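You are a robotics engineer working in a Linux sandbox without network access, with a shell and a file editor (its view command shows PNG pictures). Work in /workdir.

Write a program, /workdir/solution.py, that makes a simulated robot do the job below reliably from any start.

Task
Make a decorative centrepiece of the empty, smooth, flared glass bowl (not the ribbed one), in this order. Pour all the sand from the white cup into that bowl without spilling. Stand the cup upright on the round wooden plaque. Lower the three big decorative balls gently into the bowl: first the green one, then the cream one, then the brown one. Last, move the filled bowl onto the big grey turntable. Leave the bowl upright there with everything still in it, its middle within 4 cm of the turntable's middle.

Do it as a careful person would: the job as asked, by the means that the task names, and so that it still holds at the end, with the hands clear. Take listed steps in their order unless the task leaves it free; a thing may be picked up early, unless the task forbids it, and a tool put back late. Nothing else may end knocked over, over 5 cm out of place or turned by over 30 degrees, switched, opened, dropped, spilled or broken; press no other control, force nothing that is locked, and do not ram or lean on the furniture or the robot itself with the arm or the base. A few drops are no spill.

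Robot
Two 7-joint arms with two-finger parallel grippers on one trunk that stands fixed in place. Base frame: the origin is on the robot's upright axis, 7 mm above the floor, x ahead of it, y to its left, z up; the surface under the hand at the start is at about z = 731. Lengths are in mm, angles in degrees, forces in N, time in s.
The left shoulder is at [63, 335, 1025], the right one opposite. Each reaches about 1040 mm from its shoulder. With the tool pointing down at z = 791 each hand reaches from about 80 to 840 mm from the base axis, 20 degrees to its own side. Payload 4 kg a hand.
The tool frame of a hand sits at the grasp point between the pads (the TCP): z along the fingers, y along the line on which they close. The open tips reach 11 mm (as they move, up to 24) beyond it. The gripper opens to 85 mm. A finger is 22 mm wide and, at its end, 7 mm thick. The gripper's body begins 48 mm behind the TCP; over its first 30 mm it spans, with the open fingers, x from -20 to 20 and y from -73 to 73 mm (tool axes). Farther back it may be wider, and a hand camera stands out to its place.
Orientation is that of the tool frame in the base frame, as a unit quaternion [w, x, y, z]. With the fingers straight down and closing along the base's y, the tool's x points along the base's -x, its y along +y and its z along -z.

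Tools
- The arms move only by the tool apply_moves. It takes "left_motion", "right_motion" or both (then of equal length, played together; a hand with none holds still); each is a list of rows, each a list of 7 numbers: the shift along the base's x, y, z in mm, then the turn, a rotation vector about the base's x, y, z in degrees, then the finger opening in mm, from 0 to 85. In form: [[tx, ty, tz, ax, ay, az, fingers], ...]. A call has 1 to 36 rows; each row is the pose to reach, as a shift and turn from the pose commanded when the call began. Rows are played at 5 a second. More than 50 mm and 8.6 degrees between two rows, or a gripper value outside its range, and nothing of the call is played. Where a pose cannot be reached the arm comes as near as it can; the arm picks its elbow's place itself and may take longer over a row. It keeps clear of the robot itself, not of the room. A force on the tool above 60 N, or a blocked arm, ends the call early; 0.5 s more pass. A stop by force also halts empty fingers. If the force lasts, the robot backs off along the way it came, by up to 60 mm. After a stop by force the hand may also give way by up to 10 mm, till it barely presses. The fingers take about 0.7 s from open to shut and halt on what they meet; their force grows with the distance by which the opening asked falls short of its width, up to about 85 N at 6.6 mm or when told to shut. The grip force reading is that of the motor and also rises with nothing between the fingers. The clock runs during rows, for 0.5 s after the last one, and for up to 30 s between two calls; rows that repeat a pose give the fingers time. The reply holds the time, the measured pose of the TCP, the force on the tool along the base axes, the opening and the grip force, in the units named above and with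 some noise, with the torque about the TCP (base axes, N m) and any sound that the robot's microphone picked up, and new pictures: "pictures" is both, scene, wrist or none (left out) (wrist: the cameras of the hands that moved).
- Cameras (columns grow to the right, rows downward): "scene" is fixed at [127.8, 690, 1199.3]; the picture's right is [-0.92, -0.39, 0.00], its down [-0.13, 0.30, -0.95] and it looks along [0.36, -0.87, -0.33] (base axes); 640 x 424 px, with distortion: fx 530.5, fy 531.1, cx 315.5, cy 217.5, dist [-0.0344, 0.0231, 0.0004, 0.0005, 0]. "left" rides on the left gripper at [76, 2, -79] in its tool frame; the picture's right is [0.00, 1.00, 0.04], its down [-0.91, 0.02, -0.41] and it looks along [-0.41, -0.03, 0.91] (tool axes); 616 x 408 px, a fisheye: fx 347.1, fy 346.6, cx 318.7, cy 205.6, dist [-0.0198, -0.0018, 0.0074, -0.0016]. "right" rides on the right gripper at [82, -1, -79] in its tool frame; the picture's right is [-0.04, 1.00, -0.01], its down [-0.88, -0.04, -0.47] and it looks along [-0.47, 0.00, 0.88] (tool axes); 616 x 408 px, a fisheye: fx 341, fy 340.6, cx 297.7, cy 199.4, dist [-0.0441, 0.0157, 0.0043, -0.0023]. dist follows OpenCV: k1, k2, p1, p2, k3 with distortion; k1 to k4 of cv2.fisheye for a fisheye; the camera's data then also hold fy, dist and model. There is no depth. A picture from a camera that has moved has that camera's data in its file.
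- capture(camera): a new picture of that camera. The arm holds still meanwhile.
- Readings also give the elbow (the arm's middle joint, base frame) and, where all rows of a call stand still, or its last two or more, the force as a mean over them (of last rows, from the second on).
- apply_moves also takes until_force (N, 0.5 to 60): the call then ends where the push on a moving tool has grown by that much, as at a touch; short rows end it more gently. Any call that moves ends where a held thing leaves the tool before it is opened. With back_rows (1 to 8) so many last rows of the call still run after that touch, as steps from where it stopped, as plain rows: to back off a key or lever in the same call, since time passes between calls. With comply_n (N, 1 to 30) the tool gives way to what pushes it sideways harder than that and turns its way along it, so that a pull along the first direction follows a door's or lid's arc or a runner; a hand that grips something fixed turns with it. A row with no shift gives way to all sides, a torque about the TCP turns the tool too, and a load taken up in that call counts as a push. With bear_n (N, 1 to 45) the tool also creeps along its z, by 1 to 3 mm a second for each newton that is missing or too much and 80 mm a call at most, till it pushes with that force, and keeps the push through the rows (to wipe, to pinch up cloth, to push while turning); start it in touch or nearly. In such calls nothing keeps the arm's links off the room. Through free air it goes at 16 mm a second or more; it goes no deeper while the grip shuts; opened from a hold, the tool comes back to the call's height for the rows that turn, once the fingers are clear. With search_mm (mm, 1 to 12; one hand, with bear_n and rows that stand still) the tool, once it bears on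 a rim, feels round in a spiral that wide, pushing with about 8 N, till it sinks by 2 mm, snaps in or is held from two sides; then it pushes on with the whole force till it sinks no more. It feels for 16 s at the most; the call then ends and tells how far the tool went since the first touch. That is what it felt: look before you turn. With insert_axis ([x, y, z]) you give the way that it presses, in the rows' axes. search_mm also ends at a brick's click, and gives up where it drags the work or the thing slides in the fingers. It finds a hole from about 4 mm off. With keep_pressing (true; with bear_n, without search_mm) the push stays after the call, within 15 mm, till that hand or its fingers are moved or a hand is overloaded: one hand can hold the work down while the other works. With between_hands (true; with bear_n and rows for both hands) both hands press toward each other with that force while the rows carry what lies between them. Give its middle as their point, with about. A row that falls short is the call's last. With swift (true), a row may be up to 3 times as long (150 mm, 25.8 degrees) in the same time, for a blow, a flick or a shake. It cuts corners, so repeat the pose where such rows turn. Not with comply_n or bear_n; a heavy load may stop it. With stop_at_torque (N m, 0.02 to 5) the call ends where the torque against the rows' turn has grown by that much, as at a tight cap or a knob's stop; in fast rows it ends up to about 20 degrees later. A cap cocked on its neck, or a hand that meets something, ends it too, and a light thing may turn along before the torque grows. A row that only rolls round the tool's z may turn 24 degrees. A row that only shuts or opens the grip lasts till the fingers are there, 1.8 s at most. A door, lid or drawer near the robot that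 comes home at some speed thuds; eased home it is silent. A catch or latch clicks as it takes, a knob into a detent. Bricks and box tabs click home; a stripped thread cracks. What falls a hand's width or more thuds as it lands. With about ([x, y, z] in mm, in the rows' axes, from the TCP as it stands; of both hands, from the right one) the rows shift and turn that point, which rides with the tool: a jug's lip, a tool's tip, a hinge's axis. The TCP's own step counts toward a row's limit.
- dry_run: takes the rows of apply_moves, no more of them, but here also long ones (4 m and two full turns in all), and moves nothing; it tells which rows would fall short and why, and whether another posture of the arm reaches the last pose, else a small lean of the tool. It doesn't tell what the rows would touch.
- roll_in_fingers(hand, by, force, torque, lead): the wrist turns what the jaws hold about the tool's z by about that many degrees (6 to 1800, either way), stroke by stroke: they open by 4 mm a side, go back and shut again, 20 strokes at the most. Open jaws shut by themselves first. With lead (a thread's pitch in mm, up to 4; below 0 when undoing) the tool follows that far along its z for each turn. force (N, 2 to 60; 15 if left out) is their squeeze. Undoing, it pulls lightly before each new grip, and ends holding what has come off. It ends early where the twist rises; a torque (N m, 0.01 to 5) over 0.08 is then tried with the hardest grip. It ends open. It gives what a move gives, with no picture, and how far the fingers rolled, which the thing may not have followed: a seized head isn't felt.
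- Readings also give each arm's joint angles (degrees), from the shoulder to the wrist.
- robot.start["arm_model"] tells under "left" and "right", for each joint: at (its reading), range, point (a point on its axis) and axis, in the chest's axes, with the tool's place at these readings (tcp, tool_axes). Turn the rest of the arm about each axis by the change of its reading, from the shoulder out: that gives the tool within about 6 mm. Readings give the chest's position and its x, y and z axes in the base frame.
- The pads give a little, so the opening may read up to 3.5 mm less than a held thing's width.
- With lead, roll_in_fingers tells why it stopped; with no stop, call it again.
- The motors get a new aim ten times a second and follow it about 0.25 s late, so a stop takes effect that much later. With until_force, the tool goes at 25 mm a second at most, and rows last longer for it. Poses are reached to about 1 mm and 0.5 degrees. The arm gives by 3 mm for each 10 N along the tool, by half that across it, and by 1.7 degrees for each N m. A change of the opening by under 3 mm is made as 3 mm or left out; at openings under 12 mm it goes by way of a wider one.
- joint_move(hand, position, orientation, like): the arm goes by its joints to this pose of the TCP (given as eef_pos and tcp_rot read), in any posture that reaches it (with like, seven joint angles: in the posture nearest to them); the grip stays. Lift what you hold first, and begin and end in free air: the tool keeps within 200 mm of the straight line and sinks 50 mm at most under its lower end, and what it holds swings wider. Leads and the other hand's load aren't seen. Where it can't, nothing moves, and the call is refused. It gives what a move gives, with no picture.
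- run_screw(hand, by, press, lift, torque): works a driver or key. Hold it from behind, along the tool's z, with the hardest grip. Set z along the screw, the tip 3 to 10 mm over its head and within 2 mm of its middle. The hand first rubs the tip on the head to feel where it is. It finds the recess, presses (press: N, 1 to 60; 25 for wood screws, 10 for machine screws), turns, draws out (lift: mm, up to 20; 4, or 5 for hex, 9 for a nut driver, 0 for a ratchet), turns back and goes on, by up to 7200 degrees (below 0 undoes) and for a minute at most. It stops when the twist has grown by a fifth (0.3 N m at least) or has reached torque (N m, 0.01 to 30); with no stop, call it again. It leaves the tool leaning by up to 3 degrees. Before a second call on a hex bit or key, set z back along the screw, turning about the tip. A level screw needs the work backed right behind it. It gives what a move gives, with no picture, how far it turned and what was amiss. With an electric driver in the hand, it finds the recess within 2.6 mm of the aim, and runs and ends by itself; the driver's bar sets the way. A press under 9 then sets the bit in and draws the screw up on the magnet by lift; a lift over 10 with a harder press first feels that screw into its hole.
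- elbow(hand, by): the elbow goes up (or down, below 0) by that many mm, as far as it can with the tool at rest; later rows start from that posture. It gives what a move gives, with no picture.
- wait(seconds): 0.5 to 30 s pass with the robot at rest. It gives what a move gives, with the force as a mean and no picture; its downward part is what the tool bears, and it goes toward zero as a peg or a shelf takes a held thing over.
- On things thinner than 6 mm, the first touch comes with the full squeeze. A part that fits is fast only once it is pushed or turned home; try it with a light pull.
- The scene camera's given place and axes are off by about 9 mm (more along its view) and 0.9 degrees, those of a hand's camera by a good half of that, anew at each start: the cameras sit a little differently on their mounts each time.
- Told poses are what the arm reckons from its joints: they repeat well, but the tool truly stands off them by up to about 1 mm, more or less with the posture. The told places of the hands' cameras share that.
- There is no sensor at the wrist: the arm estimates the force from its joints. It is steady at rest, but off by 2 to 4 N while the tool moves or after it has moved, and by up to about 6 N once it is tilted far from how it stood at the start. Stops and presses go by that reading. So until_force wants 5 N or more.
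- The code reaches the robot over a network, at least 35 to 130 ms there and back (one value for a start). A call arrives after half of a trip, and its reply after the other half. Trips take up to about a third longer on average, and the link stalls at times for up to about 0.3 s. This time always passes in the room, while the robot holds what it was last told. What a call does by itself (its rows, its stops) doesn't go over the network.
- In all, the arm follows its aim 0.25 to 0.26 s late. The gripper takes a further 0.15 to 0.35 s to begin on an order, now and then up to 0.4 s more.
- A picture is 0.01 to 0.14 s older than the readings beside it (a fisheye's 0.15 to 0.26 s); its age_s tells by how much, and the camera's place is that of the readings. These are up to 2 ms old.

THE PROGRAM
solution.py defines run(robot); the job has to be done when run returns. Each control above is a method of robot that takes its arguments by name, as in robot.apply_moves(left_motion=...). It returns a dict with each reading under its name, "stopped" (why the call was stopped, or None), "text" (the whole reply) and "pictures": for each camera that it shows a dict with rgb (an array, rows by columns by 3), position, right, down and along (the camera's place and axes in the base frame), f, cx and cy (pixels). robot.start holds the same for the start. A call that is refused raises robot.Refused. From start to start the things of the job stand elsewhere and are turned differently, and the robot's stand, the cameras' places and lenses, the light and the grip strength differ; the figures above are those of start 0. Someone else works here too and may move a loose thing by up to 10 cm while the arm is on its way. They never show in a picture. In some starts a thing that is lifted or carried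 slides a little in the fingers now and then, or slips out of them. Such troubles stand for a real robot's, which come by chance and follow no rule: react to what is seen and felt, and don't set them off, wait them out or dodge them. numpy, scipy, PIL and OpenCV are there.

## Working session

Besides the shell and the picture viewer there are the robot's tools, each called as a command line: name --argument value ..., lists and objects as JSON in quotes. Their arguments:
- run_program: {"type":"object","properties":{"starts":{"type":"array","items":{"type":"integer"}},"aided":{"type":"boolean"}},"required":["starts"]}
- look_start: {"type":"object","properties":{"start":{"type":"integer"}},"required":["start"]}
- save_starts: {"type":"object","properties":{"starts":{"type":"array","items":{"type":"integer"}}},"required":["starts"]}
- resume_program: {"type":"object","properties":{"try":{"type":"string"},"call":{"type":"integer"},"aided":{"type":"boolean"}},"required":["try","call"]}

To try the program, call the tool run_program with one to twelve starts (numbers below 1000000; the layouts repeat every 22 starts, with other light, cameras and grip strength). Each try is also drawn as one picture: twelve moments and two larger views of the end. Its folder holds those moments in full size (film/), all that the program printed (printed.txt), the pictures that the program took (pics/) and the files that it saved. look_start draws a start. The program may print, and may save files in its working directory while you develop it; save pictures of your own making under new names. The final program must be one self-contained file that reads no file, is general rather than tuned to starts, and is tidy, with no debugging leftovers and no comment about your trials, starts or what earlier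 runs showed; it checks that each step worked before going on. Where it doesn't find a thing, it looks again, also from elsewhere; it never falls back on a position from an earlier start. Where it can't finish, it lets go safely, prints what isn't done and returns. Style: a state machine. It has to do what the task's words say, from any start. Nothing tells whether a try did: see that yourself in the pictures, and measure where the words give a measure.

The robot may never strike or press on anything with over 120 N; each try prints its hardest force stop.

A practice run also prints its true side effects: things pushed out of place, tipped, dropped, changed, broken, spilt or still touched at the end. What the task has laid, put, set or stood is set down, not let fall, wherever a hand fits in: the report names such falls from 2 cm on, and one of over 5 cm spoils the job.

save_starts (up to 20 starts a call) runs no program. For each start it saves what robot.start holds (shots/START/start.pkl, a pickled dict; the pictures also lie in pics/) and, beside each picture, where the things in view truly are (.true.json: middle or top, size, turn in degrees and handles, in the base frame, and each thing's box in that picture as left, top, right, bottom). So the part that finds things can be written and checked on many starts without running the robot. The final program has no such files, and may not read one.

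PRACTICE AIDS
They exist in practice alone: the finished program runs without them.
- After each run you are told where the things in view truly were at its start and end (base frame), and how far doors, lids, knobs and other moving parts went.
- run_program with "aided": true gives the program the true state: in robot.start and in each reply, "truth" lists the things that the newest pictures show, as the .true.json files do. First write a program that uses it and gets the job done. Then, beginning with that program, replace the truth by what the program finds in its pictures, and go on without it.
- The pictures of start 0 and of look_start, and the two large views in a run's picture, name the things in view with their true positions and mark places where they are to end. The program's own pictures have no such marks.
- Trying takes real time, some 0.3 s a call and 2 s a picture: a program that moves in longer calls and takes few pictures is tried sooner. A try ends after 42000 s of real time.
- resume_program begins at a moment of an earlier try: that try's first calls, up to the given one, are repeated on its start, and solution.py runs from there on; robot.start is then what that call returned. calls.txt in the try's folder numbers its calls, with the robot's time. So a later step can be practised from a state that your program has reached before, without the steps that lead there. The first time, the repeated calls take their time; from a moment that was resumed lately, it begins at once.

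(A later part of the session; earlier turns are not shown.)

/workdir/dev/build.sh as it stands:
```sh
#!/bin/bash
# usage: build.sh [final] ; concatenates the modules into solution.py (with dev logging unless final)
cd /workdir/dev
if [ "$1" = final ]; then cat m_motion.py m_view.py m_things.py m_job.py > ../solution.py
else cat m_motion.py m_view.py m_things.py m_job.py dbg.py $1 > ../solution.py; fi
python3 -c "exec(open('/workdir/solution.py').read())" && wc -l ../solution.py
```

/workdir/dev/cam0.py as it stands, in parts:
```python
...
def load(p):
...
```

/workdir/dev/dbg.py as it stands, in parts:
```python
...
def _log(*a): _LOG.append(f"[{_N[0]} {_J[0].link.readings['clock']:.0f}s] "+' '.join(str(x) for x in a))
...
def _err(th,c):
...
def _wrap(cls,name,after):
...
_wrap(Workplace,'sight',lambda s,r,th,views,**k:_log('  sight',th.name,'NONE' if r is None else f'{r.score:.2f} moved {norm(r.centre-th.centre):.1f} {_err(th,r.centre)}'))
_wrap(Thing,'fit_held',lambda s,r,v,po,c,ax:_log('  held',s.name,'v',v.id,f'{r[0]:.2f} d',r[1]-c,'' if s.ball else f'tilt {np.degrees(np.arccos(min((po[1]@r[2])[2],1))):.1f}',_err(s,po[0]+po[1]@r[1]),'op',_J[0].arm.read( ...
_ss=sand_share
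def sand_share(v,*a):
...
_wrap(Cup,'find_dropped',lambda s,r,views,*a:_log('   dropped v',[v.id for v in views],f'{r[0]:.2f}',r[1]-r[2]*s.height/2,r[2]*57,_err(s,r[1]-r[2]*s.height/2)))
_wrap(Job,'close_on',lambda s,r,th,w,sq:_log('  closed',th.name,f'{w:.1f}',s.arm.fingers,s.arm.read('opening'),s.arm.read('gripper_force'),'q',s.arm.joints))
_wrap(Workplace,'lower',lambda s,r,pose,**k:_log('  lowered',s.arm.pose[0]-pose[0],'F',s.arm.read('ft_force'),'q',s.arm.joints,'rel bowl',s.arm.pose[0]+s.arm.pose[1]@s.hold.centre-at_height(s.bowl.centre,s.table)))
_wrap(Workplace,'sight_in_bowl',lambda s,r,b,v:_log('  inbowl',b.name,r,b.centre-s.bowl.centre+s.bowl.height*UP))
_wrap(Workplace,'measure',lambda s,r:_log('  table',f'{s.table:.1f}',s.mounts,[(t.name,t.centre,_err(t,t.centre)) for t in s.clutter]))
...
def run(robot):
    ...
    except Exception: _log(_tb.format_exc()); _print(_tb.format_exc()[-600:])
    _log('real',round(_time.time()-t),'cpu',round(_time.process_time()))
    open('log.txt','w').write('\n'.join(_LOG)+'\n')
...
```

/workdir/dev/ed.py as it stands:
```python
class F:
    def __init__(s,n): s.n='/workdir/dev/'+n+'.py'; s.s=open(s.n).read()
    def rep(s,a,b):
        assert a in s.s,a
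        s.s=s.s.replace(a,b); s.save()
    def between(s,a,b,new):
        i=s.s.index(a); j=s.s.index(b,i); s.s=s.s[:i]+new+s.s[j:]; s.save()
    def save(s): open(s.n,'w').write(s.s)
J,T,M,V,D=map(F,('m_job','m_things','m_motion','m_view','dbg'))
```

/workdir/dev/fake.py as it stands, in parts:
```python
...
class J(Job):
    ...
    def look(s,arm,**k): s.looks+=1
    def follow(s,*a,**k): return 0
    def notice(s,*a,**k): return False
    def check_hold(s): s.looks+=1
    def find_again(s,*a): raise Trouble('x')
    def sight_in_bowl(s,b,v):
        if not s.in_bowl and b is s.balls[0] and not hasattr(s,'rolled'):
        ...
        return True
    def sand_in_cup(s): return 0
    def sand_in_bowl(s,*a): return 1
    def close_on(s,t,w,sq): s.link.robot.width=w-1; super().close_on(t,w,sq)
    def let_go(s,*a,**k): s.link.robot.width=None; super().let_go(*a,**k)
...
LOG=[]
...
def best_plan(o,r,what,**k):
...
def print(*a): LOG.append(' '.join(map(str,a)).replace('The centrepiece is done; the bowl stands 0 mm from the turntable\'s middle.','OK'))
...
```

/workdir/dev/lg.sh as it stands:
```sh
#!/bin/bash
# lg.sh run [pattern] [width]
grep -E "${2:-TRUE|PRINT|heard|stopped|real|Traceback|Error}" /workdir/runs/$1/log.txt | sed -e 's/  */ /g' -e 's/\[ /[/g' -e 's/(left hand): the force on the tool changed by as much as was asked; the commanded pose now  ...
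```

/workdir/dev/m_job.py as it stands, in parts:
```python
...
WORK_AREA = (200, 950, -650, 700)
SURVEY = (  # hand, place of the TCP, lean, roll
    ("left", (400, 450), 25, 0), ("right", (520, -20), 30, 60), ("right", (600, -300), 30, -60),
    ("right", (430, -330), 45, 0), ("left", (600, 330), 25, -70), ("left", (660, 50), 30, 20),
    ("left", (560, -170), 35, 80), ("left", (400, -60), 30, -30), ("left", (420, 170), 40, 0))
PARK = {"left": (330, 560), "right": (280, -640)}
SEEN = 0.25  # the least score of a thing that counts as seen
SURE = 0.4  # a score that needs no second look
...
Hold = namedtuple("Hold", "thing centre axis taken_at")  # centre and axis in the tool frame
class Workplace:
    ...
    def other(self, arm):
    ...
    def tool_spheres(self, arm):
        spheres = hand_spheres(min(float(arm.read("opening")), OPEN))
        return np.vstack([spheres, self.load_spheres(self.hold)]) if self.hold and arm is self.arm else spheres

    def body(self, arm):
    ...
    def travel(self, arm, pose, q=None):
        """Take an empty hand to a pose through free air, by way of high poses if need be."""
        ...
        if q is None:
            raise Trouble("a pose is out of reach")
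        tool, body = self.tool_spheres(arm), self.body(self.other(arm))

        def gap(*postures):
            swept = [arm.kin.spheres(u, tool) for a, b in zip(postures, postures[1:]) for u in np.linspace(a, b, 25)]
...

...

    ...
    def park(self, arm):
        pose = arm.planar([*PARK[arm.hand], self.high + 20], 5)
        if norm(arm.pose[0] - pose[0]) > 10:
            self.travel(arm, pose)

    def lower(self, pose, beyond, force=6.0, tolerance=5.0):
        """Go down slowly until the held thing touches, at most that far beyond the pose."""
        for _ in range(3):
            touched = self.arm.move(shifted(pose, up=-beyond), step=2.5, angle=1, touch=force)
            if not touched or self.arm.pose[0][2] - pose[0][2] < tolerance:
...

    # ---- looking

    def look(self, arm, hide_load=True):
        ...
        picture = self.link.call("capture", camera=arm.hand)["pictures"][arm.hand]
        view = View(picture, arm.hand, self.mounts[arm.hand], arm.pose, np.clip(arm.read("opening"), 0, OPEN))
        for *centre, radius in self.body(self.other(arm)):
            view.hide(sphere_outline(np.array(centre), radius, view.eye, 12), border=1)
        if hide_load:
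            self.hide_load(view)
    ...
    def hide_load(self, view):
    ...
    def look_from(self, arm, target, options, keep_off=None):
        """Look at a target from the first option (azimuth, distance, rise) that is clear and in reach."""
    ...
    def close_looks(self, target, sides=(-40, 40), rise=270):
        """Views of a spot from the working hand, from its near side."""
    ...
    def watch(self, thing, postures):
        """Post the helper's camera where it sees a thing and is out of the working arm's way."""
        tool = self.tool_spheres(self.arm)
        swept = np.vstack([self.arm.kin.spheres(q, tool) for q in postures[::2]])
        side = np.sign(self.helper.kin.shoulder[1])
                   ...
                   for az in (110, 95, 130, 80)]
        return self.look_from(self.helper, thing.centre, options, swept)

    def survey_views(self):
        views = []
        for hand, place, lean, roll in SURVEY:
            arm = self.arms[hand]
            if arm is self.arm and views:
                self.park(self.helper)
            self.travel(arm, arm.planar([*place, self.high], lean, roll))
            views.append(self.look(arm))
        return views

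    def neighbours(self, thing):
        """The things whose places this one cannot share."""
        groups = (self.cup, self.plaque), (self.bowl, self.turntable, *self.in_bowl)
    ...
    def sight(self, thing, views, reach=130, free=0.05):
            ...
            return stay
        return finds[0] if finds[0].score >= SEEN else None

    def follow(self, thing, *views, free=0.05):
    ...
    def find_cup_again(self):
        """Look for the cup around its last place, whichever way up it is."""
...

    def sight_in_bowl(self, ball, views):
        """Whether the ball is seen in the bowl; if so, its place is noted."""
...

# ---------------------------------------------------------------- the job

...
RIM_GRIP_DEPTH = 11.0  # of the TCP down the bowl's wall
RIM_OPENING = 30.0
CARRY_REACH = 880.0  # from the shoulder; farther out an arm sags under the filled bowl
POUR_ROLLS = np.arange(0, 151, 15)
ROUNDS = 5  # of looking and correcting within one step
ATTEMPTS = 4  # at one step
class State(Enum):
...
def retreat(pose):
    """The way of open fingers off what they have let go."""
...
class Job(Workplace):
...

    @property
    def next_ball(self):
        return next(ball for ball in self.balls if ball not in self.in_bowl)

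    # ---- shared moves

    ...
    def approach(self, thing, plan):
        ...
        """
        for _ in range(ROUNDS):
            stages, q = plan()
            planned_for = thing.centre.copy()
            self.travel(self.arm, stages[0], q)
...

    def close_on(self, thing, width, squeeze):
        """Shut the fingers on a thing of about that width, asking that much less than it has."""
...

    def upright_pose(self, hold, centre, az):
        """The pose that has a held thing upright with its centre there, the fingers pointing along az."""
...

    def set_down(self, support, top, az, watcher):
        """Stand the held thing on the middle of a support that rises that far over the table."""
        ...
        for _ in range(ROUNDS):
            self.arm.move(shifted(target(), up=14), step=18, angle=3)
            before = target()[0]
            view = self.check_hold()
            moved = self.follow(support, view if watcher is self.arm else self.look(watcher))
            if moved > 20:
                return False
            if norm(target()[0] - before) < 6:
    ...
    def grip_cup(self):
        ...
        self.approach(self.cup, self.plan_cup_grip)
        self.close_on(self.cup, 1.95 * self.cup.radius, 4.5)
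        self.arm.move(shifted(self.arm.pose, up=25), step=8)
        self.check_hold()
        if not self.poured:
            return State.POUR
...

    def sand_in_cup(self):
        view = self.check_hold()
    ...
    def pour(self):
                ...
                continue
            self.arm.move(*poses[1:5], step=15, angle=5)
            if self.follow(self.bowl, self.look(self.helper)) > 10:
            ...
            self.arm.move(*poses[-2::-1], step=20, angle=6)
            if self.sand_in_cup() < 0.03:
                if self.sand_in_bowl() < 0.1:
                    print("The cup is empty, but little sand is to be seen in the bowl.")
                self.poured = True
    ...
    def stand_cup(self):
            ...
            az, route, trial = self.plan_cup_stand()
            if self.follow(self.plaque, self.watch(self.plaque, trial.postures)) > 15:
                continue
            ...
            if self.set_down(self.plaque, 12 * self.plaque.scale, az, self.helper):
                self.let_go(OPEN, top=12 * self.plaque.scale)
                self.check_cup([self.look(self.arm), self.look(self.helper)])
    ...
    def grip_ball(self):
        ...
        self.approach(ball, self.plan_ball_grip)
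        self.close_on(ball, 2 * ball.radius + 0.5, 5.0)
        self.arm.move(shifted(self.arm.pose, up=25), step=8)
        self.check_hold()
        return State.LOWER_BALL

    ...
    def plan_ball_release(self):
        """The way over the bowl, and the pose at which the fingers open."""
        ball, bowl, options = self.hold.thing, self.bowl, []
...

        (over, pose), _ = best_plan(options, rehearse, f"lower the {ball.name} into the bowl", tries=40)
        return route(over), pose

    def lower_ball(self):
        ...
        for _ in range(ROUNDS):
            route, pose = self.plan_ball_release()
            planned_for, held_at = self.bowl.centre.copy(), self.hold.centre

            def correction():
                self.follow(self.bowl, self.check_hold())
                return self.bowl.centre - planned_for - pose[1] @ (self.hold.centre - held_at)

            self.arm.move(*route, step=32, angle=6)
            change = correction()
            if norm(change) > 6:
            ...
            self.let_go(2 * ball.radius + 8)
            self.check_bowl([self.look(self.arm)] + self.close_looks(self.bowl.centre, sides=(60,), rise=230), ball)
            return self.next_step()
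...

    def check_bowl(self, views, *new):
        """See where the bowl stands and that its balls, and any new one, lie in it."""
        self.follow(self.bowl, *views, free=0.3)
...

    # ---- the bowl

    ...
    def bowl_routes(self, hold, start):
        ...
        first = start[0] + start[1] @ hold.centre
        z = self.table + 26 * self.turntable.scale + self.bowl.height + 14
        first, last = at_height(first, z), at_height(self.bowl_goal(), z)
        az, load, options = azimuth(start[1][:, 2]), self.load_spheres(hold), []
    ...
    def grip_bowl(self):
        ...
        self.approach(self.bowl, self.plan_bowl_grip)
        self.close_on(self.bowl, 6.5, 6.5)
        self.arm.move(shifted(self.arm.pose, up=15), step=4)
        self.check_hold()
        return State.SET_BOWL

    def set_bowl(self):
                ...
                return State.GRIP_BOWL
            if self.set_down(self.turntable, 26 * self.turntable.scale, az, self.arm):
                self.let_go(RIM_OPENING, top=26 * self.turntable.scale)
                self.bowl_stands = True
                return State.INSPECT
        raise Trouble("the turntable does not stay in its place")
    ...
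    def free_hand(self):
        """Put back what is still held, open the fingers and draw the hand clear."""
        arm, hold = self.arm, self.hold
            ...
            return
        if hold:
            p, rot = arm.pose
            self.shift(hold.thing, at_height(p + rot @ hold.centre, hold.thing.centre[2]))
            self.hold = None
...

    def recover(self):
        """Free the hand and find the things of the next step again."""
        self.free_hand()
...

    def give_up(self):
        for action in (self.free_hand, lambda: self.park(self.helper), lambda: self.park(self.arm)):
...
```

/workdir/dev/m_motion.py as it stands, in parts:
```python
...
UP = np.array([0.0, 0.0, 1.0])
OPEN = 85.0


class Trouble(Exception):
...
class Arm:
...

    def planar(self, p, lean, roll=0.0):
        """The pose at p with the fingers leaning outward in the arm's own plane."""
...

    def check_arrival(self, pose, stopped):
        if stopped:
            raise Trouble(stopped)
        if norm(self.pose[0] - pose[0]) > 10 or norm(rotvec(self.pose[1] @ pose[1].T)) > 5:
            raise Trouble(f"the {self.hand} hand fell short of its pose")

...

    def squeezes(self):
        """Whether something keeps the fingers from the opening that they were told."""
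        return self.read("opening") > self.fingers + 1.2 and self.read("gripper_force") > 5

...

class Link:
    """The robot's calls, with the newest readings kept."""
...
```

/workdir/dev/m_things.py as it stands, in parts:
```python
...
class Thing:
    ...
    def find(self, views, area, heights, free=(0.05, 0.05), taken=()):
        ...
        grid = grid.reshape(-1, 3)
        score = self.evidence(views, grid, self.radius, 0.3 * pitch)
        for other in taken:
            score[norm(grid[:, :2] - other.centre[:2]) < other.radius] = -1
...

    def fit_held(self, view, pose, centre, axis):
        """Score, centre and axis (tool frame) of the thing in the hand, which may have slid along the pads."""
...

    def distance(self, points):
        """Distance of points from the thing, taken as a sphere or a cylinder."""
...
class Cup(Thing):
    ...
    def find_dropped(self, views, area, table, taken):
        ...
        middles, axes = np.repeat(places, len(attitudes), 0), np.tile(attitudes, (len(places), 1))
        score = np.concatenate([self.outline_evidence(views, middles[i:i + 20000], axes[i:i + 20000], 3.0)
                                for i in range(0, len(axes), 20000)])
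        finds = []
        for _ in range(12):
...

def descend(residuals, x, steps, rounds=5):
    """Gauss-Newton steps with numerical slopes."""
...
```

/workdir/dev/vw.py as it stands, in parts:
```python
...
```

```bash
cd /workdir/runs && python3 - <<'E'
import pickle,numpy as np
for s in (2,6,7,11,12,17,20):
    d=pickle.load(open(f'/workdir/runs/012_start{s}/views.pkl','rb'))['replies']
    last=None; print('start',s)
    for r in d:
        T={t['name']:t for t in r.get('truth',[])}
        if 'turntable plate' in T:
            a=T['turntable plate']['now']
            if last is not None and abs(a-last)>0.7:
                b=T.get('flared bowl',{})
                print('  ',r['n'],r['name'][:5],round(r['clock']),'plate',a,'op',r['right_opening'],round(r['right_gripper_force']),'F',np.round(r['right_ft_force']),'tilt',b.get('tilt'),'tcp',np.round(r['right_eef_pos']))
            last=a
E
```

```text
start 2
   208 apply 382 plate -11.4 op 4.0 58 F [ 2. -0. -4.] tilt 5 tcp [ 642. -318.  860.]
start 6
   201 wait 372 plate 1.8 op 3.1 18 F [0. 4. 5.] tilt 11 tcp [ 692. -242.  844.]
   203 apply 373 plate -6.5 op 3.9 19 F [ 0.  3. 10.] tilt 10 tcp [ 694. -242.  842.]
   204 apply 376 plate -75.2 op 5.1 20 F [-2.  4. 10.] tilt 13 tcp [ 696. -242.  836.]
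   205 apply 378 plate -84.4 op 3.1 18 F [0. 1. 7.] tilt 12 tcp [ 697. -244.  838.]
   206 apply 381 plate -91.9 op 3.1 18 F [-0.  1.  6.] tilt 11 tcp [ 697. -244.  839.]
   207 apply 384 plate -96.4 op 12.1 0 F [-1.  2.  3.] tilt 0 tcp [ 696. -244.  840.]
start 7
   201 apply 360 plate -12.5 op 4.7 22 F [ 2. -2. -5.] tilt 3 tcp [ 658. -221.  922.]
   202 apply 364 plate -14.1 op 14.0 0 F [ 1. -1. -1.] tilt 0 tcp [ 656. -221.  921.]
start 11
   256 apply 459 plate 0.8 op 12.0 1 F [2. 1. 2.] tilt 0 tcp [ 734. -256.  910.]
start 12
   200 apply 368 plate -16.0 op 4.4 85 F [-3.  1. -2.] tilt 6 tcp [ 661. -217.  924.]
   201 apply 370 plate -22.6 op 4.4 85 F [-2.  1. -3.] tilt 6 tcp [ 662. -216.  922.]
   202 apply 372 plate -24.0 op 12.9 0 F [-3.  0.  0.] tilt 0 tcp [ 663. -217.  921.]
start 17
   206 apply 388 plate -1.0 op 3.6 58 F [-1. -0. -6.] tilt 5 tcp [ 618. -315.  822.]
   207 apply 390 plate -4.6 op 3.6 58 F [-0.  1. -4.] tilt 4 tcp [ 618. -316.  820.]
   208 apply 393 plate -2.9 op 13.2 1 F [ 0. -1. -3.] tilt 0 tcp [ 617. -317.  820.]
start 20
   200 apply 363 plate 4.4 op 3.6 45 F [ 1. -1. -2.] tilt 2 tcp [ 610. -250.  838.]
   201 apply 366 plate 8.6 op 12.7 0 F [1. 1. 0.] tilt 0 tcp [ 609. -250.  836.]
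```

```bash
cd /workdir/dev && for s in 7 11 12; do echo start $s; grep -A30 "STATE set_bowl" ../runs/012_start$s/log.txt | grep -E "held|lowered|STATE|!" | cut -c1-170; done
```

```text
start 7
[194 347s] STATE set_bowl
[199 357s]   held flared bowl v 55 0.46 d [-0.3 -0.1 -1.5] tilt 0.6 err [-4.2  5.   0.6] truetilt 5 op 5.1 22.8
[201 360s]   ! apply_moves ['touch'] [ 657.8 -221.4  922. ] [ 2.  -2.3 -5.4] 4.7
[201 360s]   lowered [ 1.1 -0.6  4.8] F [ 2.  -2.3 -5.4] q [  5.9  28.7  -4.3 109.1  -4.3   3.1 -74.6] rel bowl [   1.7 -349.1  136. ]
[204 369s] STATE inspect
start 11
[194 351s] STATE set_bowl
[199 360s]   held flared bowl v 55 0.42 d [ 1.1 -4.1 -2.6] tilt 7.0 err [-3.8 -0.8 -4.6] truetilt 4 op 3.2 61.8
[204 367s]   held flared bowl v 56 0.45 d [-0.2  0.7  0.8] tilt 1.0 err [ 1.1  3.9 -5.1] truetilt 4 op 3.2 61.6
[204 367s] STATE recover
[208 380s]   lowered [ 0.3  0.  -0.2] F [-1.   0.6 -4.8] q [ 30.   48.5   0.8  78.9  -2.2  10.7 -89. ] rel bowl [  2.2  -0.8 103.8]
[230 416s] STATE grip_bowl
[248 442s] STATE set_bowl
[253 452s]   held flared bowl v 68 0.28 d [-1.9  0.   2. ] tilt 1.9 err [ -4.9   0.1 -11.3] truetilt 4 op 3.2 61.7
[255 457s]   ! apply_moves ['touch'] [ 733.2 -255.8  908.4] [-0.4  1.8 -5.2] 3.2
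[255 457s]   lowered [-0.6 -0.6 -1.1] F [-0.4  1.8 -5.2] q [  6.1  36.5   0.   99.7  -7.4   1.3 -82.7] rel bowl [   8.  -339.1  126.1]
[258 464s] STATE inspect
start 12
[193 354s] STATE set_bowl
[198 364s]   held flared bowl v 55 0.53 d [-0.4  0.1 -0.4] tilt 0.6 err [-6.9  5.9 -2.6] truetilt 7 op 4.4 85.1
[200 368s]   ! apply_moves ['touch'] [ 661.3 -216.6  923.6] [-3.4  0.6 -2.5] 4.4
[201 370s]   ! apply_moves ['touch'] [ 662.  -215.9  922.1] [-2.4  1.4 -2.9] 4.4
[201 370s]   lowered [ 1.8 -0.   6.6] F [-2.4  1.4 -2.9] q [  6.2  29.2  -4.5 108.9  -2.    2.1 -76.2] rel bowl [  11.4 -351.3  140. ]
[204 377s] STATE inspect
```

```bash
cd /workdir/dev && python3 - <<'E'
from off import *
for n in range(22):
    T=tr(n); L=np.array([63,335]); R=L*[1,-1]
    print(n,'z0',T['z0'],'bowl',T['bowl'][:2],int(norm(T['bowl'][:2]-L)),int(norm(T['bowl'][:2]-R)),'balls',*[T[c+' ball'][:2].astype(int) for c in ('green','cream','brown')],'plq',T['plaque'][:2].astype(int),'tt',T['turntable'][:2].astype(int))
E
./lg.sh 012_start10 "STATE|plan|PRINT" 170 | sed -n 8,32p
```

```text
0 z0 731.0 bowl [702.  85.] 686 764 balls [499  85] [397  -9] [ 438 -167] plq [ 468 -310] tt [ 699 -238]
1 z0 788.0 bowl [798.  64.] 783 836 balls [552 124] [483  -4] [ 505 -136] plq [ 502 -293] tt [ 768 -276]
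2 z0 746.0 bowl [675. -70.] 733 666 balls [549  77] [459 -91] [ 498 -245] plq [ 495 -464] tt [ 716 -337]
3 z0 807.0 bowl [724. 153.] 685 821 balls [539 233] [416  81] [ 557 -143] plq [ 429 -296] tt [ 749 -197]
4 z0 800.0 bowl [730. 113.] 702 803 balls [526 156] [421 115] [ 501 -176] plq [ 404 -362] tt [ 740 -237]
5 z0 786.0 bowl [685. 126.] 656 774 balls [497 216] [461  48] [ 494 -128] plq [ 545 -314] tt [ 774 -163]
6 z0 728.0 bowl [734. 116.] 705 808 balls [536 150] [419  91] [ 490 -146] plq [ 467 -302] tt [ 752 -203]
7 z0 799.0 bowl [736. 161.] 695 836 balls [540 267] [371 146] [442 -99] plq [ 494 -374] tt [ 737 -190]
8 z0 795.0 bowl [742.  49.] 736 780 balls [546 125] [368  64] [ 427 -198] plq [ 377 -431] tt [ 707 -300]
9 z0 729.0 bowl [776.  55.] 766 812 balls [622 226] [486 122] [ 568 -191] plq [ 528 -323] tt [ 736 -258]
10 z0 802.0 bowl [804.  61.] 790 840 balls [601 119] [458  70] [461 -75] plq [ 417 -363] tt [ 756 -286]
11 z0 793.0 bowl [810.  96.] 784 862 balls [589 237] [536 -49] [ 576 -170] plq [ 496 -350] tt [ 817 -250]
12 z0 800.0 bowl [730. 167.] 687 834 balls [528 169] [405  45] [442 -62] plq [ 533 -224] tt [ 737 -184]
13 z0 772.0 bowl [725. 158.] 685 825 balls [537 276] [406 199] [453 -50] plq [ 495 -227] tt [ 725 -182]
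14 z0 773.0 bowl [793. 113.] 763 856 balls [604 220] [448 161] [ 492 -129] plq [ 497 -363] tt [ 773 -228]
15 z0 730.0 bowl [760. 135.] 725 840 balls [538 207] [481  40] [ 526 -106] plq [ 472 -295] tt [ 767 -187]
16 z0 744.0 bowl [697.  50.] 695 741 balls [511  67] [379 -47] [ 433 -182] plq [ 508 -320] tt [ 687 -272]
17 z0 708.0 bowl [729.   4.] 743 747 balls [570  25] [443 -29] [ 468 -152] plq [ 519 -322] tt [ 694 -302]
18 z0 772.0 bowl [743. -11.] 762 753 balls [548  93] [434 -13] [ 459 -239] plq [ 465 -404] tt [ 690 -348]
19 z0 721.0 bowl [689. 175.] 646 807 balls [533 130] [402  66] [437 -41] plq [ 514 -214] tt [ 713 -136]
20 z0 731.0 bowl [700.  -7.] 723 716 balls [533 104] [431  83] [ 458 -197] plq [ 366 -404] tt [ 681 -269]
21 z0 713.0 bowl [698.  54.] 694 744 balls [543 260] [391  58] [ 417 -129] plq [ 501 -271] tt [ 679 -256]
[64 154s] plan stand the cup on the plaque margin 35 clear 28 qend [67. 50. 7. 95. 7. -25. -11.] 0.0s
[87 187s] STATE grip_ball
[87 187s] plan grip the green ball margin 37 clear 35 qend [21. 40. -0. 60. -0. 79. -30.] 0.0s
[88 188s] plan grip the green ball margin 37 clear 35 qend [21. 40. -0. 60. -0. 79. -30.] 0.0s
[102 210s] STATE lower_ball
[102 210s] plan lower the green ball into the bowl margin 22 clear 37 qend [19. 54. -5. 36. 5. 70. -1.] 0.0s
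[116 233s] STATE grip_ball
[116 233s] plan grip the cream ball margin 48 clear 57 qend [33. 26. -0. 86. -0. 69. 0.] 0.0s
[117 235s] plan grip the cream ball margin 48 clear 57 qend [33. 26. -0. 86. -0. 69. 0.] 0.0s
[131 253s] STATE lower_ball
[131 253s] plan lower the cream ball into the bowl margin 28 clear 33 qend [15. 52. -10. 33. 8. 75. 57.] 0.0s
[137 262s] plan lower the cream ball into the bowl margin 27 clear 7 qend [18. 49. -3. 52. 4. 39. 13.] 0.0s
[140 267s] PRINT LOWER_BALL: there is no clear way to lower the cream ball into the bowl
[140 267s] STATE recover
[167 322s] STATE grip_ball
[167 322s] plan grip the cream ball margin 48 clear 58 qend [33. 26. -0. 86. -0. 69. 0.] 0.0s
[168 323s] plan grip the cream ball margin 48 clear 58 qend [33. 26. -0. 86. -0. 69. 0.] 0.0s
[182 342s] STATE lower_ball
[182 342s] plan lower the cream ball into the bowl margin 28 clear 33 qend [15. 52. -9. 32. 8. 76. 58.] 0.0s
[188 351s] PRINT LOWER_BALL: the flared bowl is not to be seen where it was
[188 351s] STATE recover
[214 399s] STATE grip_ball
[214 399s] plan grip the cream ball margin 48 clear 59 qend [33. 26. -0. 85. -0. 69. 0.] 0.0s
[215 401s] plan grip the cream ball margin 48 clear 59 qend [33. 26. -0. 85. -0. 69. 0.] 0.0s
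[229 420s] STATE lower_ball
```

```bash
cd /workdir/dev && grep -E "^\[(13[0-9]|140|18[3-8]) " ../runs/012_start10/log.txt | sed -e 's/  */ /g' | cut -c1-170; python3 vw.py 2 0.8 012_start10 34 35
```

```text
[131 253s] held cream ball v 37 0.68 d [ 0.5 0.4 -0.3] err [-0.1 -0.2 -0.3] op 71.3 17.3
[131 253s] STATE lower_ball
[131 253s] plan lower the cream ball into the bowl margin 28 clear 33 qend [ 15. 52. -10. 33. 8. 75. 57.] 0.0s
[134 259s] held cream ball v 38 0.40 d [ 0.4 0.6 -0.2] err [-0.9 0.6 -0.4] op 71.3 18.2
[134 259s] find flared bowl v [38] 0.47@0 0.47@0 0.31@129 0.21@145 [802.9 61. 901.7] r 93.8 err [-0.1 0. -0.3]
[134 259s] sight flared bowl 0.47 moved 0.9 err [-0.3 0.4 -0.3]
[137 262s] held cream ball v 39 0.33 d [ 0.6 0.5 -0.5] err [-0.3 0.6 -0. ] op 71.3 17.7
[137 262s] find flared bowl v [39] 0.27@0 0.17@15 0.13@28 0.12@34 [910.3 -0.6 901.7] r 93.8 err [107.3 -61.6 -0.3]
[137 262s] sight flared bowl 0.27 moved 124.1 err [107.3 -61.6 -0.3]
[137 262s] plan lower the cream ball into the bowl margin 27 clear 7 qend [18. 49. -3. 52. 4. 39. 13.] 0.0s
[140 267s] held cream ball v 40 0.48 d [ 0.4 0.6 -0.3] err [ 0.1 -0.4 -0.3] op 71.3 17.8
[140 267s] find flared bowl v [40] 0.26@0 0.20@54 0.20@12 0.17@93 [970.6 -1.2 901.7] r 93.8 err [167.6 -62.2 -0.3]
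[140 267s] sight flared bowl 0.26 moved 60.3 err [167.6 -62.2 -0.3]
[140 267s] PRINT LOWER_BALL: there is no clear way to lower the cream ball into the bowl
[140 267s] STATE recover
[185 348s] held cream ball v 51 0.38 d [-0. 0.2 0.1] err [-0.1 -0. 0.4] op 71.6 19.2
[185 348s] find flared bowl v [51] 0.41@0 0.28@129 0.21@87 0.20@16 [803.1 61.9 902.7] r 93.8 err [0.1 0.9 0.7]
[185 348s] sight flared bowl 0.41 moved 1.6 err [0.1 0.9 0.7]
[188 351s] held cream ball v 52 0.28 d [0.1 0.5 0.2] err [-0.1 0.2 -0.3] op 71.6 19.5
[188 351s] find flared bowl v [52] 0.25@0 0.21@14 0.20@14 0.07@27 [909.7 -1.1 902.7] r 93.8 err [106.7 -62.1 0.7]
[188 351s] sight flared bowl NONE
[188 351s] PRINT LOWER_BALL: the flared bowl is not to be seen where it was
[188 351s] STATE recover
```

View /workdir/v/a.png

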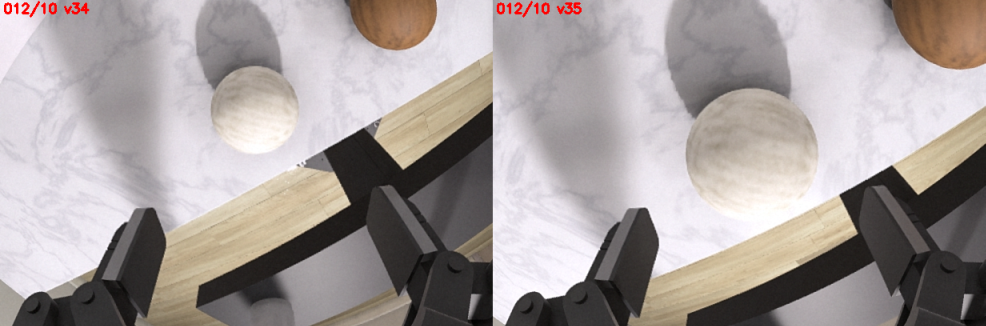

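```bash
cd /workdir/dev && mkdir -p ../bak && cp m_*.py dbg.py ../bak/ && python3 - <<'E'
from ed import *
# ---- motion
M.between('''    def squeezes(self):''','''class Link:''','''    def tighten(self):
        """Close further until the grip is firm or the motor gives all that it has."""
        for _ in range(3):
            if self.fingers > 0 and self.read("gripper_force") < FIRM and self.read("opening") - self.fingers < 7:
                self.set_fingers(self.fingers - 3)

    def squeezes(self):
        """Whether something keeps the fingers from the opening that they were told."""
        return self.read("opening") > self.fingers + 1.2 and self.read("gripper_force") > 5

    def jump(self, pose, q, splits=3):
        """Go by the joints through free air to a pose, in the posture q; a refused way is taken in halves."""
        quat = np.roll(Rotation.from_matrix(pose[1]).as_quat(), 1)
        try:
            reply = self.link.call("joint_move", hand=self.hand, position=pose[0].tolist(),
                                   orientation=quat.tolist(), like=q.tolist())
        except Trouble:
            if not splits:
                raise
            half = (self.joints + q) / 2
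            self.jump(self.kin.forward(half)[:2], half, splits - 1)
            self.jump(pose, q, splits - 1)
        else:
            self.check_arrival(pose, reply["stopped"])


''')
M.rep('''OPEN = 85.0
''','''OPEN = 85.0
FIRM = 35.0  # N of grip that need no tightening
''')
M.rep('''    def check_arrival(self, pose, stopped):
        if stopped:
            raise Trouble(stopped)
        if norm(self.pose[0] - pose[0]) > 10 or norm(rotvec(self.pose[1] @ pose[1].T)) > 5:
''','''    def is_at(self, pose, mm, degrees):
        return norm(self.pose[0] - pose[0]) < mm and norm(rotvec(self.pose[1] @ pose[1].T)) < degrees

    def check_arrival(self, pose, stopped):
        if stopped:
            raise Trouble(stopped)
        if not self.is_at(pose, 10, 5):
''')
# ---- things
T.rep('''        score = self.evidence(views, grid, self.radius, 0.3 * pitch)
''','''        score = in_parts(lambda part: self.evidence(views, part, self.radius, 0.3 * pitch), grid)
''')
T.between('''    def fit_held(''','''    def distance(self, points):''','''    def fit_held(self, views, pose, centre, axis):
        """Score, centre and axis (tool frame) of the thing in the hand, which may have slid along the pads."""

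        def slid(slide):
            rot = Rotation.from_rotvec(slide[..., 3:], degrees=True)
            return slide[..., :3] + rot.apply(centre), rot.apply(axis)

        def placed(slide):
            middle, normal = slid(slide)
            return pose[0] + middle @ pose[1].T, normal @ pose[1].T

        def scores(slides, slack):
            centres, axes = placed(slides)
            score = self.edge_evidence(views, centres, self.radius, slack, axes)
            return score * self.colour_evidence(views, centres, self.radius, 0.9, 1.12) if self.ball else score

        def refined(first):
            slide = first
            for reach in (2.5, 1.5, 1):
                middle, normal = placed(slide)
                points = [self.edge_points(view, np.r_[middle, self.radius], reach, normal) for view in views]

                def residuals(x):
                    middle, normal = placed(x)
                    misfits = [self.misfit(v, np.r_[middle, self.radius], p, normal) for v, p in zip(views, points)]
                    return np.concatenate([(x - first) / [2, 0.6, 2, 1.5, 1.5, 0.6], *misfits])

                slide = descend(residuals, slide, np.full(6, 0.05))
            return (scores(slide[None], 0.6)[0], *slid(slide))

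        shifts = np.arange(-15, 16, 1.5)
        swings = [0] if self.ball else np.arange(-24, 25, 3)
        sags = np.arange(-6, 7, 2) if self.dark_line else [0]
        grid = np.stack(np.meshgrid(shifts, 0, shifts, sags, swings, 0), -1).reshape(-1, 6)
        likely = in_parts(lambda part: scores(part, 1.0) * (1 - norm(part) / 100), grid)
        stay, best = refined(np.zeros(6)), refined(grid[likely.argmax()])
        return best if best[0] > 1.2 * stay[0] else stay

''')
T.rep('''        score = np.concatenate([self.outline_evidence(views, middles[i:i + 20000], axes[i:i + 20000], 3.0)
                                for i in range(0, len(axes), 20000)])
''','''        score = in_parts(lambda *part: self.outline_evidence(views, *part, 3.0), middles, axes)
''')
T.rep('''def descend(''','''def in_parts(score, *candidates):
    """Score long arrays of candidates a part at a time, to spare memory."""
    scores = np.empty(len(candidates[0]))
    count = 1 + len(scores) // 6000
    for i in range(count):
        scores[i::count] = score(*(array[i::count] for array in candidates))
    return scores


def descend(''')
# ---- job
J.between('SURVEY = (  # hand','PARK = ','''SURVEY = {  # place of the TCP, lean, roll
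    "right": (((520, -20), 30, 60), ((600, -300), 30, -60), ((430, -330), 45, 0)),
    "left": (((400, 450), 25, 0), ((600, 330), 25, -70), ((660, 50), 30, 20), ((560, -170), 35, 80),
             ((400, -60), 30, -30), ((420, 170), 40, 0))}
''')
J.rep('''            raise Trouble("a pose is out of reach")
''','''            raise Trouble("a pose is out of reach")
        if arm.is_at(pose, 6, 2) and np.abs(arm.joints - q).max() < 20:
            return
''')
J.rep('''        pose = arm.planar([*PARK[arm.hand], self.high + 20], 5)
        if norm(arm.pose[0] - pose[0]) > 10:
            self.travel(arm, pose)
''','''        self.travel(arm, arm.planar([*PARK[arm.hand], self.high + 20], 5))
''')
J.between('''        for _ in range(3):
            touched =''','''    # ---- looking''','''
        def height():
            return self.arm.pose[0][2] - pose[0][2]

        for _ in range(3):
            try:
                self.arm.move(shifted(pose, up=-beyond), step=2.5, angle=1, touch=force)
            except Trouble:
                if height() > tolerance:
                    raise
            if height() < tolerance:
                return
        if height() > tolerance + 10:
            raise Trouble("something is in the way below")

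''')
J.rep('''        for *centre, radius in self.body(self.other(arm)):
            view.hide(sphere_outline(np.array(centre), radius, view.eye, 12), border=1)
''','''        other = self.other(arm)
        for *centre, radius in other.kin.spheres(other.joints, hand_spheres(other.opening)):
            view.hide(sphere_outline(np.array(centre), radius, view.eye, 12), border=1)
''')
J.rep('''np.clip(arm.read("opening"), 0, OPEN))''','''arm.opening)''')
J.rep('''hand_spheres(min(float(arm.read("opening")), OPEN))''','''hand_spheres(arm.opening)''')
M.rep('''    def planar(self''','''    @property
    def opening(self):
        return float(np.clip(self.read("opening"), 0, OPEN))

    def planar(self''')
J.between('''    def survey_views(self):''','''    def neighbours(''','''    def survey_views(self):
        views = []
        for hand, stations in SURVEY.items():
            arm = self.arms[hand]
            self.park(self.other(arm))
            for place, lean, roll in stations:
                self.travel(arm, arm.planar([*place, self.high], lean, roll))
                views.append(self.look(arm))
        self.park(self.helper)
        return views

''')
J.rep('''        return finds[0] if finds[0].score >= SEEN else None
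''','''        return finds[0] if finds[0].score >= SEEN + 0.0005 * norm(finds[0].centre - centre) else None
''')
J.between('''    def sight_in_bowl(self''','''# ---------------------------------------------------------------- the job''','''    def sight_in_bowl(self, ball, views, others):
        """Whether the ball is seen in the bowl beside those others; if so, its place is noted."""
        bowl = self.bowl
        heights = bowl.centre[2] + np.arange(-52, 30, 5) * bowl.scale
        for found in ball.find(views, around(bowl.centre, 0.65 * bowl.radius), heights, (10, 0.05)):
            room = min(wall_distance(bowl, found.centre), *(o.distance(found.centre) for o in others), ball.radius)
            inside = norm(found.centre[:2] - bowl.centre[:2]) < 0.75 * bowl.radius
            if found.score > 0.7 * SEEN and inside and room > ball.radius - 8:
                ball.centre = found.centre
                return True
        return False

    def check_bowl(self, views, *new):
        """See where the bowl stands and how its balls lie. Upper ones may hide lower ones, but a new one must show."""
        self.follow(self.bowl, *views, free=0.3)
        seen = []
        for ball in [*new, *self.in_bowl[::-1]]:
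            if self.sight_in_bowl(ball, views, seen):
                seen.append(ball)
                for view in views:
                    view.hide(sphere_outline(ball.centre, ball.radius, view.eye, 24), border=2)
                continue
            outside = ball.find(views, around(self.bowl.centre, 240), [self.table + ball.height], taken=[self.bowl])[0]
            if ball in new or outside.score > SURE:
                self.in_bowl = [other for other in self.in_bowl if other is not ball]
                raise Trouble(f"the {ball.name} is not to be seen in the bowl")
        self.in_bowl += new

    def check_grip(self):
        """Feel that the thing is still firmly in the fingers."""
        self.arm.tighten()
        if not self.arm.squeezes():
            raise Trouble(f"the {self.hold.thing.name} is not in the fingers")

    def check_hold(self):
        """See with both hands' cameras how the thing sits in the fingers. Returns their views past it."""
        self.check_grip()
        thing = self.hold.thing
        own, watched = (self.look(arm, hide_load=False) for arm in (self.arm, self.helper))
        views = own.unmasked() if thing is self.cup else own, watched
        score, centre, axis = thing.fit_held(views, self.arm.pose, self.hold.centre, self.hold.axis)
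        if score > SEEN and norm(centre - self.hold.centre) + 30 * norm(axis - self.hold.axis) > 3:
            self.hold = self.hold._replace(centre=centre, axis=axis)
        for view in (own, watched):
            self.hide_load(view)
        return own, watched


''')
J.between('''    def check_bowl(self, views, *new):
        """See where the bowl stands and that''','''    # ---- the bowl''','')
J.between('''    def close_on(self''','''    def upright_pose(''','''    def pick_up(self, thing, width, rise, step):
        """Shut the fingers on a thing of about that width, and lift it."""
        self.arm.set_fingers(width + 6)
        self.arm.set_fingers(width - 4.5 if width > 10 else 0)
        self.arm.tighten()
        if not self.arm.squeezes() or abs(self.arm.opening - width) > 6:
            raise Trouble(f"the fingers did not close on the {thing.name}")
        p, rot = self.arm.pose
        self.hold = Hold(thing, rot.T @ (thing.centre - p), rot.T @ thing.axis, (p, rot))
        self.arm.move(shifted((p, rot), up=rise), step=step)
        self.check_grip()

''')
J.rep('''def set_down(self, support, top, az, watcher):''','''def set_down(self, support, top, az):''')
J.rep('''            self.arm.move(shifted(target(), up=14), step=18, angle=3)
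            before = target()[0]
            view = self.check_hold()
            moved = self.follow(support, view if watcher is self.arm else self.look(watcher))
            if moved > 20:
''','''            self.arm.move(shifted(target(), up=HOVER), step=18, angle=3)
            before = target()[0]
            if self.follow(support, *self.check_hold()) > 20:
''')
J.rep('''RIM_OPENING = 30.0
''','''RIM_OPENING = 30.0
RIM_SAG = 4.0  # degrees by which the pads give under the filled bowl
HOVER = 18.0  # of a held thing over its support, for the last look
''')
J.rep('''        self.close_on(self.cup, 1.95 * self.cup.radius, 4.5)
        self.arm.move(shifted(self.arm.pose, up=25), step=8)
        self.check_hold()
''','''        self.pick_up(self.cup, 1.95 * self.cup.radius, rise=25, step=8)
''')
J.between('''    def sand_in_cup(self):''','''            self.arm.move(*poses[1:5], step=15, angle=5)''','''    def sand_shares(self):
        """How much of the cup's floor and of the bowl's floor is covered with sand."""
        own, watched = self.check_hold()
        (p, rot), cup, bowl = self.arm.pose, self.cup, self.bowl
        axis = rot @ self.hold.axis
        return (sand_share(own, p + rot @ self.hold.centre - 0.9 * cup.height * axis, 0.65 * cup.radius, axis),
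                sand_share(watched, bowl.centre - 0.8 * bowl.height * UP, 0.3 * bowl.radius))

    def pour(self):
        for _ in range(ROUNDS):
            poses, trial = self.plan_pour()
            if self.watch(self.bowl, trial.postures):
                continue
            self.arm.move(*self.cup_route(self.arm.pose, poses[0]), poses[0], step=28, angle=5)
            before = self.hold.centre
            if self.follow(self.bowl, *self.check_hold()) > 8 or norm(self.hold.centre - before) > 5:
                continue
''')
J.rep('''            if self.sand_in_cup() < 0.03:
                if self.sand_in_bowl() < 0.1:
''','''            in_cup, in_bowl = self.sand_shares()
            if in_cup < 0.03:
                if in_bowl < 0.1:
''')
J.rep('''        """Post the helper's camera where it sees a thing and is out of the working arm's way."""''',
'''        """Post the helper's camera where it sees a thing and is clear of these postures of the working arm.

        True if that thing, or another in view, has been moved.
        """''')
J.rep('''        return self.look_from(self.helper, thing.centre, options, swept)
''','''        view = self.look_from(self.helper, thing.centre, options, swept)
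        return (self.follow(thing, view) > 8) | self.notice([view], [thing])
''')
J.rep('''for q in postures[::2]])''','''for q in postures[::-2]])''')
J.between('''            if self.follow(self.plaque, self.watch(''','''                self.let_go(OPEN, top=12''','''            if self.watch(self.plaque, trial.postures):
                continue
            self.arm.move(*route, step=32, angle=5)
            views = self.check_hold()
            if self.follow(self.plaque, *views) > 15 or self.notice(views, [self.plaque]):
                continue
            if self.set_down(self.plaque, 12 * self.plaque.scale, az):
''')
J.rep('''        self.close_on(ball, 2 * ball.radius + 0.5, 5.0)
        self.arm.move(shifted(self.arm.pose, up=25), step=8)
        self.check_hold()
''','''        self.pick_up(ball, 2 * ball.radius, rise=25, step=8)
''')
J.rep('''        """The way over the bowl, and the pose at which the fingers open."""''','''        """The way over the bowl, the pose at which the fingers open, and their rehearsal."""''')
J.rep('''        (over, pose), _ = best_plan(options, rehearse, f"lower the {ball.name} into the bowl", tries=40)
        return route(over), pose
''','''        (over, pose), trial = best_plan(options, rehearse, f"lower the {ball.name} into the bowl", tries=80)
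        return route(over), pose, trial
''')
J.rep('''            route, pose = self.plan_ball_release()
''','''            route, pose, trial = self.plan_ball_release()
''')
J.rep('''self.follow(self.bowl, self.check_hold())''','''self.follow(self.bowl, *self.check_hold())''')
J.rep('''            self.arm.move(*route, step=32, angle=6)
''','''            if self.watch(self.bowl, trial.postures):
                continue
            self.arm.move(*route, step=32, angle=6)
''')
J.rep('''[self.look(self.arm)] + self.close_looks(self.bowl.centre, sides=(60,), rise=230), ball)''','''[self.look(self.arm), self.look(self.helper)], ball)''')
J.rep('''self.bowl.height + 14
''','''self.bowl.height + HOVER
''')
J.rep('''        self.close_on(self.bowl, 6.5, 6.5)
        self.arm.move(shifted(self.arm.pose, up=15), step=4)
        self.check_hold()
''','''        self.pick_up(self.bowl, 6.5, rise=20, step=4)
        sag = turn(unit(np.cross(self.hold.axis, self.hold.centre)), RIM_SAG)
        self.hold = self.hold._replace(centre=sag @ self.hold.centre, axis=sag @ self.hold.axis)
''')
J.rep('''        for _ in range(ROUNDS):
            (az, way), _ =''','''        for _ in range(ROUNDS):
            self.park(self.helper)
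            (az, way), _ =''')
J.rep('''            if self.set_down(self.turntable, 26 * self.turntable.scale, az, self.arm):
                self.let_go(RIM_OPENING, top=26 * self.turntable.scale)
                self.bowl_stands = True
''','''            leaving = self.rehearse_carry(self.hold, self.arm.joints, retreat(way[-1]))
            if self.watch(self.turntable, leaving.postures if leaving else [self.arm.joints]):
                continue
            if self.set_down(self.turntable, 26 * self.turntable.scale, az):
                self.let_go(RIM_OPENING, top=26 * self.turntable.scale)
                self.bowl_stands = True
                self.park(self.helper)
''')
J.rep('''        """Put back what is still held, open the fingers and draw the hand clear."""''','''        """Put back what is still held, open the fingers and draw the hand clear. True if a thing was dropped."""''')
J.rep('''OPEN))
            return
        if hold:''','''OPEN))
            return False
        if hold:''')
J.between('''
    def recover(self):''','''    def give_up(self):''','''        return hold is not None

    def recover(self):
        """Free the hand and find the things of the next step again."""
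        dropped = self.free_hand()
        self.arm.set_fingers(OPEN)
        self.park(self.helper)
        if not self.surveyed:
            return State.SURVEY
        return self.recover_cup(dropped) if self.next_step() is State.GRIP_CUP else self.recover_bowl()

    def recover_cup(self, dropped):
        self.find_cup_again()
        if not (self.cup.upright or self.poured):
            print("The cup has fallen over with sand in it.")
            return State.GIVE_UP
        target = self.plaque if self.poured else self.bowl
        self.find_again(target, [target.centre[2]])
        if self.poured and self.cup.upright and not dropped:
            with contextlib.suppress(Trouble):
                self.check_cup(self.close_looks(self.cup.centre, rise=230))
        return self.next_step()

    def recover_bowl(self):
        level = self.table + self.bowl.height
        self.find_again(self.bowl, [level, level + 26 * self.turntable.scale])
        views = self.close_looks(self.bowl.centre, sides=(-60, 0, 60), rise=230)
        waiting = [ball for ball in self.balls if ball not in self.in_bowl]
        with contextlib.suppress(Trouble):
            self.check_bowl(views, *(ball for ball in waiting[:1] if self.bowl.distance(ball.centre) < ball.radius))
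        target = self.next_ball if self.next_step() is State.GRIP_BALL else self.turntable
        self.find_again(target, [self.table + target.height])
        return self.next_step()

''')
import re
J.s=J.s.replace('arm.read("opening")','arm.opening'); J.save()
M.s=M.s.replace('FIRM and self.read("opening")','FIRM and self.opening').replace('return self.read("opening") >','return self.opening >'); M.save()
# ---- dev
D.rep("_log('  held',s.name,'v',v.id,","_log('  held',s.name,'v',[x.id for x in v],")
D.rep("_wrap(Job,'close_on',lambda s,r,th,w,sq:","_wrap(Job,'pick_up',lambda s,r,th,w,**k:")
D.rep("lambda s,r,b,v:_log('  inbowl',b.name,r,b.centre-s.bowl.centre+s.bowl.height*UP)","lambda s,r,b,v,o:_log('  inbowl',b.name,r,b.centre-s.bowl.centre+s.bowl.height*UP,_err(b,b.centre))")
D.rep("round(_time.process_time()))","round(_time.process_time()),'MB',__import__('resource').getrusage(0).ru_maxrss//1024)")
Fk=F('fake')
Fk.rep("def check_hold(s): s.looks+=1","def check_hold(s): s.looks+=2; return []")
Fk.rep("def sight_in_bowl(s,b,v):","def check_bowl(s,v,*new):\n        for b in new: s.sight_in_bowl(b,v)\n        s.in_bowl+=new\n    def sight_in_bowl(s,b,v):")
Fk.rep("    def sand_in_cup(s): return 0\n    def sand_in_bowl(s,*a): return 1\n","    def sand_shares(s): return 0,1\n")
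Fk.rep("def close_on(s,t,w,sq): s.link.robot.width=w-1; super().close_on(t,w,sq)","def pick_up(s,t,w,**k): s.link.robot.width=w-1; super().pick_up(t,w,**k)\n    def watch(s,t,p):\n        super().watch(t,p); d=s.helper.pose[0]+s.helper.pose[1]@[79,0,-79]-t.centre\n        if norm(d)>380: LOG.append(f'W{t.name[:4]}{norm(d):.0f}')")
E
./build.sh && python3 fake.py 0 'range(0,22,2)' 0 > /tmp/f1 2>&1 & python3 fake.py 0 'range(1,22,2)' 0 > /tmp/f2 2>&1; wait; cat /tmp/f1 /tmp/f2 | sed -E 's/ [a-z]+:[0-9]+\/[0-9]+//g' | cut -c1-200
```

```text
1858 ../solution.py
0 Wflar446 OK | mm 9 calls 111 looks 64 3s
2 Wflar446 Wturn446 OK | mm 12 calls 111 looks 64 4s
4 Wflar537 OK | mm 14 calls 110 looks 64 3s
6 Wflar446 OK | mm 12 calls 110 looks 64 3s
8 Wflar446 OK | mm 13 calls 110 looks 64 3s
10 Wflar446 OK | mm 14 calls 110 looks 64 3s
12 Wflar446 OK | mm 8 calls 110 looks 64 3s
14 Wflar446 OK | mm 8 calls 110 looks 64 3s
16 Wflar446 OK | mm 7 calls 110 looks 64 3s
18 Wflar446 OK | mm 9 calls 110 looks 64 3s
20 Wflar446 Wturn446 OK | mm 9 calls 110 looks 64 4s
1 Wflar446 OK | mm 11 calls 110 looks 64 3s
3 Wflar537 OK | mm 8 calls 111 looks 64 3s
5 Wflar537 OK | mm 6 calls 111 looks 64 3s
7 Wflar537 OK | mm 12 calls 110 looks 64 3s
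9 Wflar446 OK | mm 13 calls 110 looks 64 3s
11 Wflar446 Wflar537 OK | mm 11 calls 110 looks 64 3s
13 Wflar446 OK | mm 9 calls 110 looks 64 3s
15 Wflar537 OK | mm 13 calls 110 looks 64 3s
17 Wflar446 OK | mm 12 calls 110 looks 64 3s
19 Wflar446 OK | mm 8 calls 110 looks 64 3s
21 Wflar446 OK | mm 5 calls 110 looks 64 3s
```

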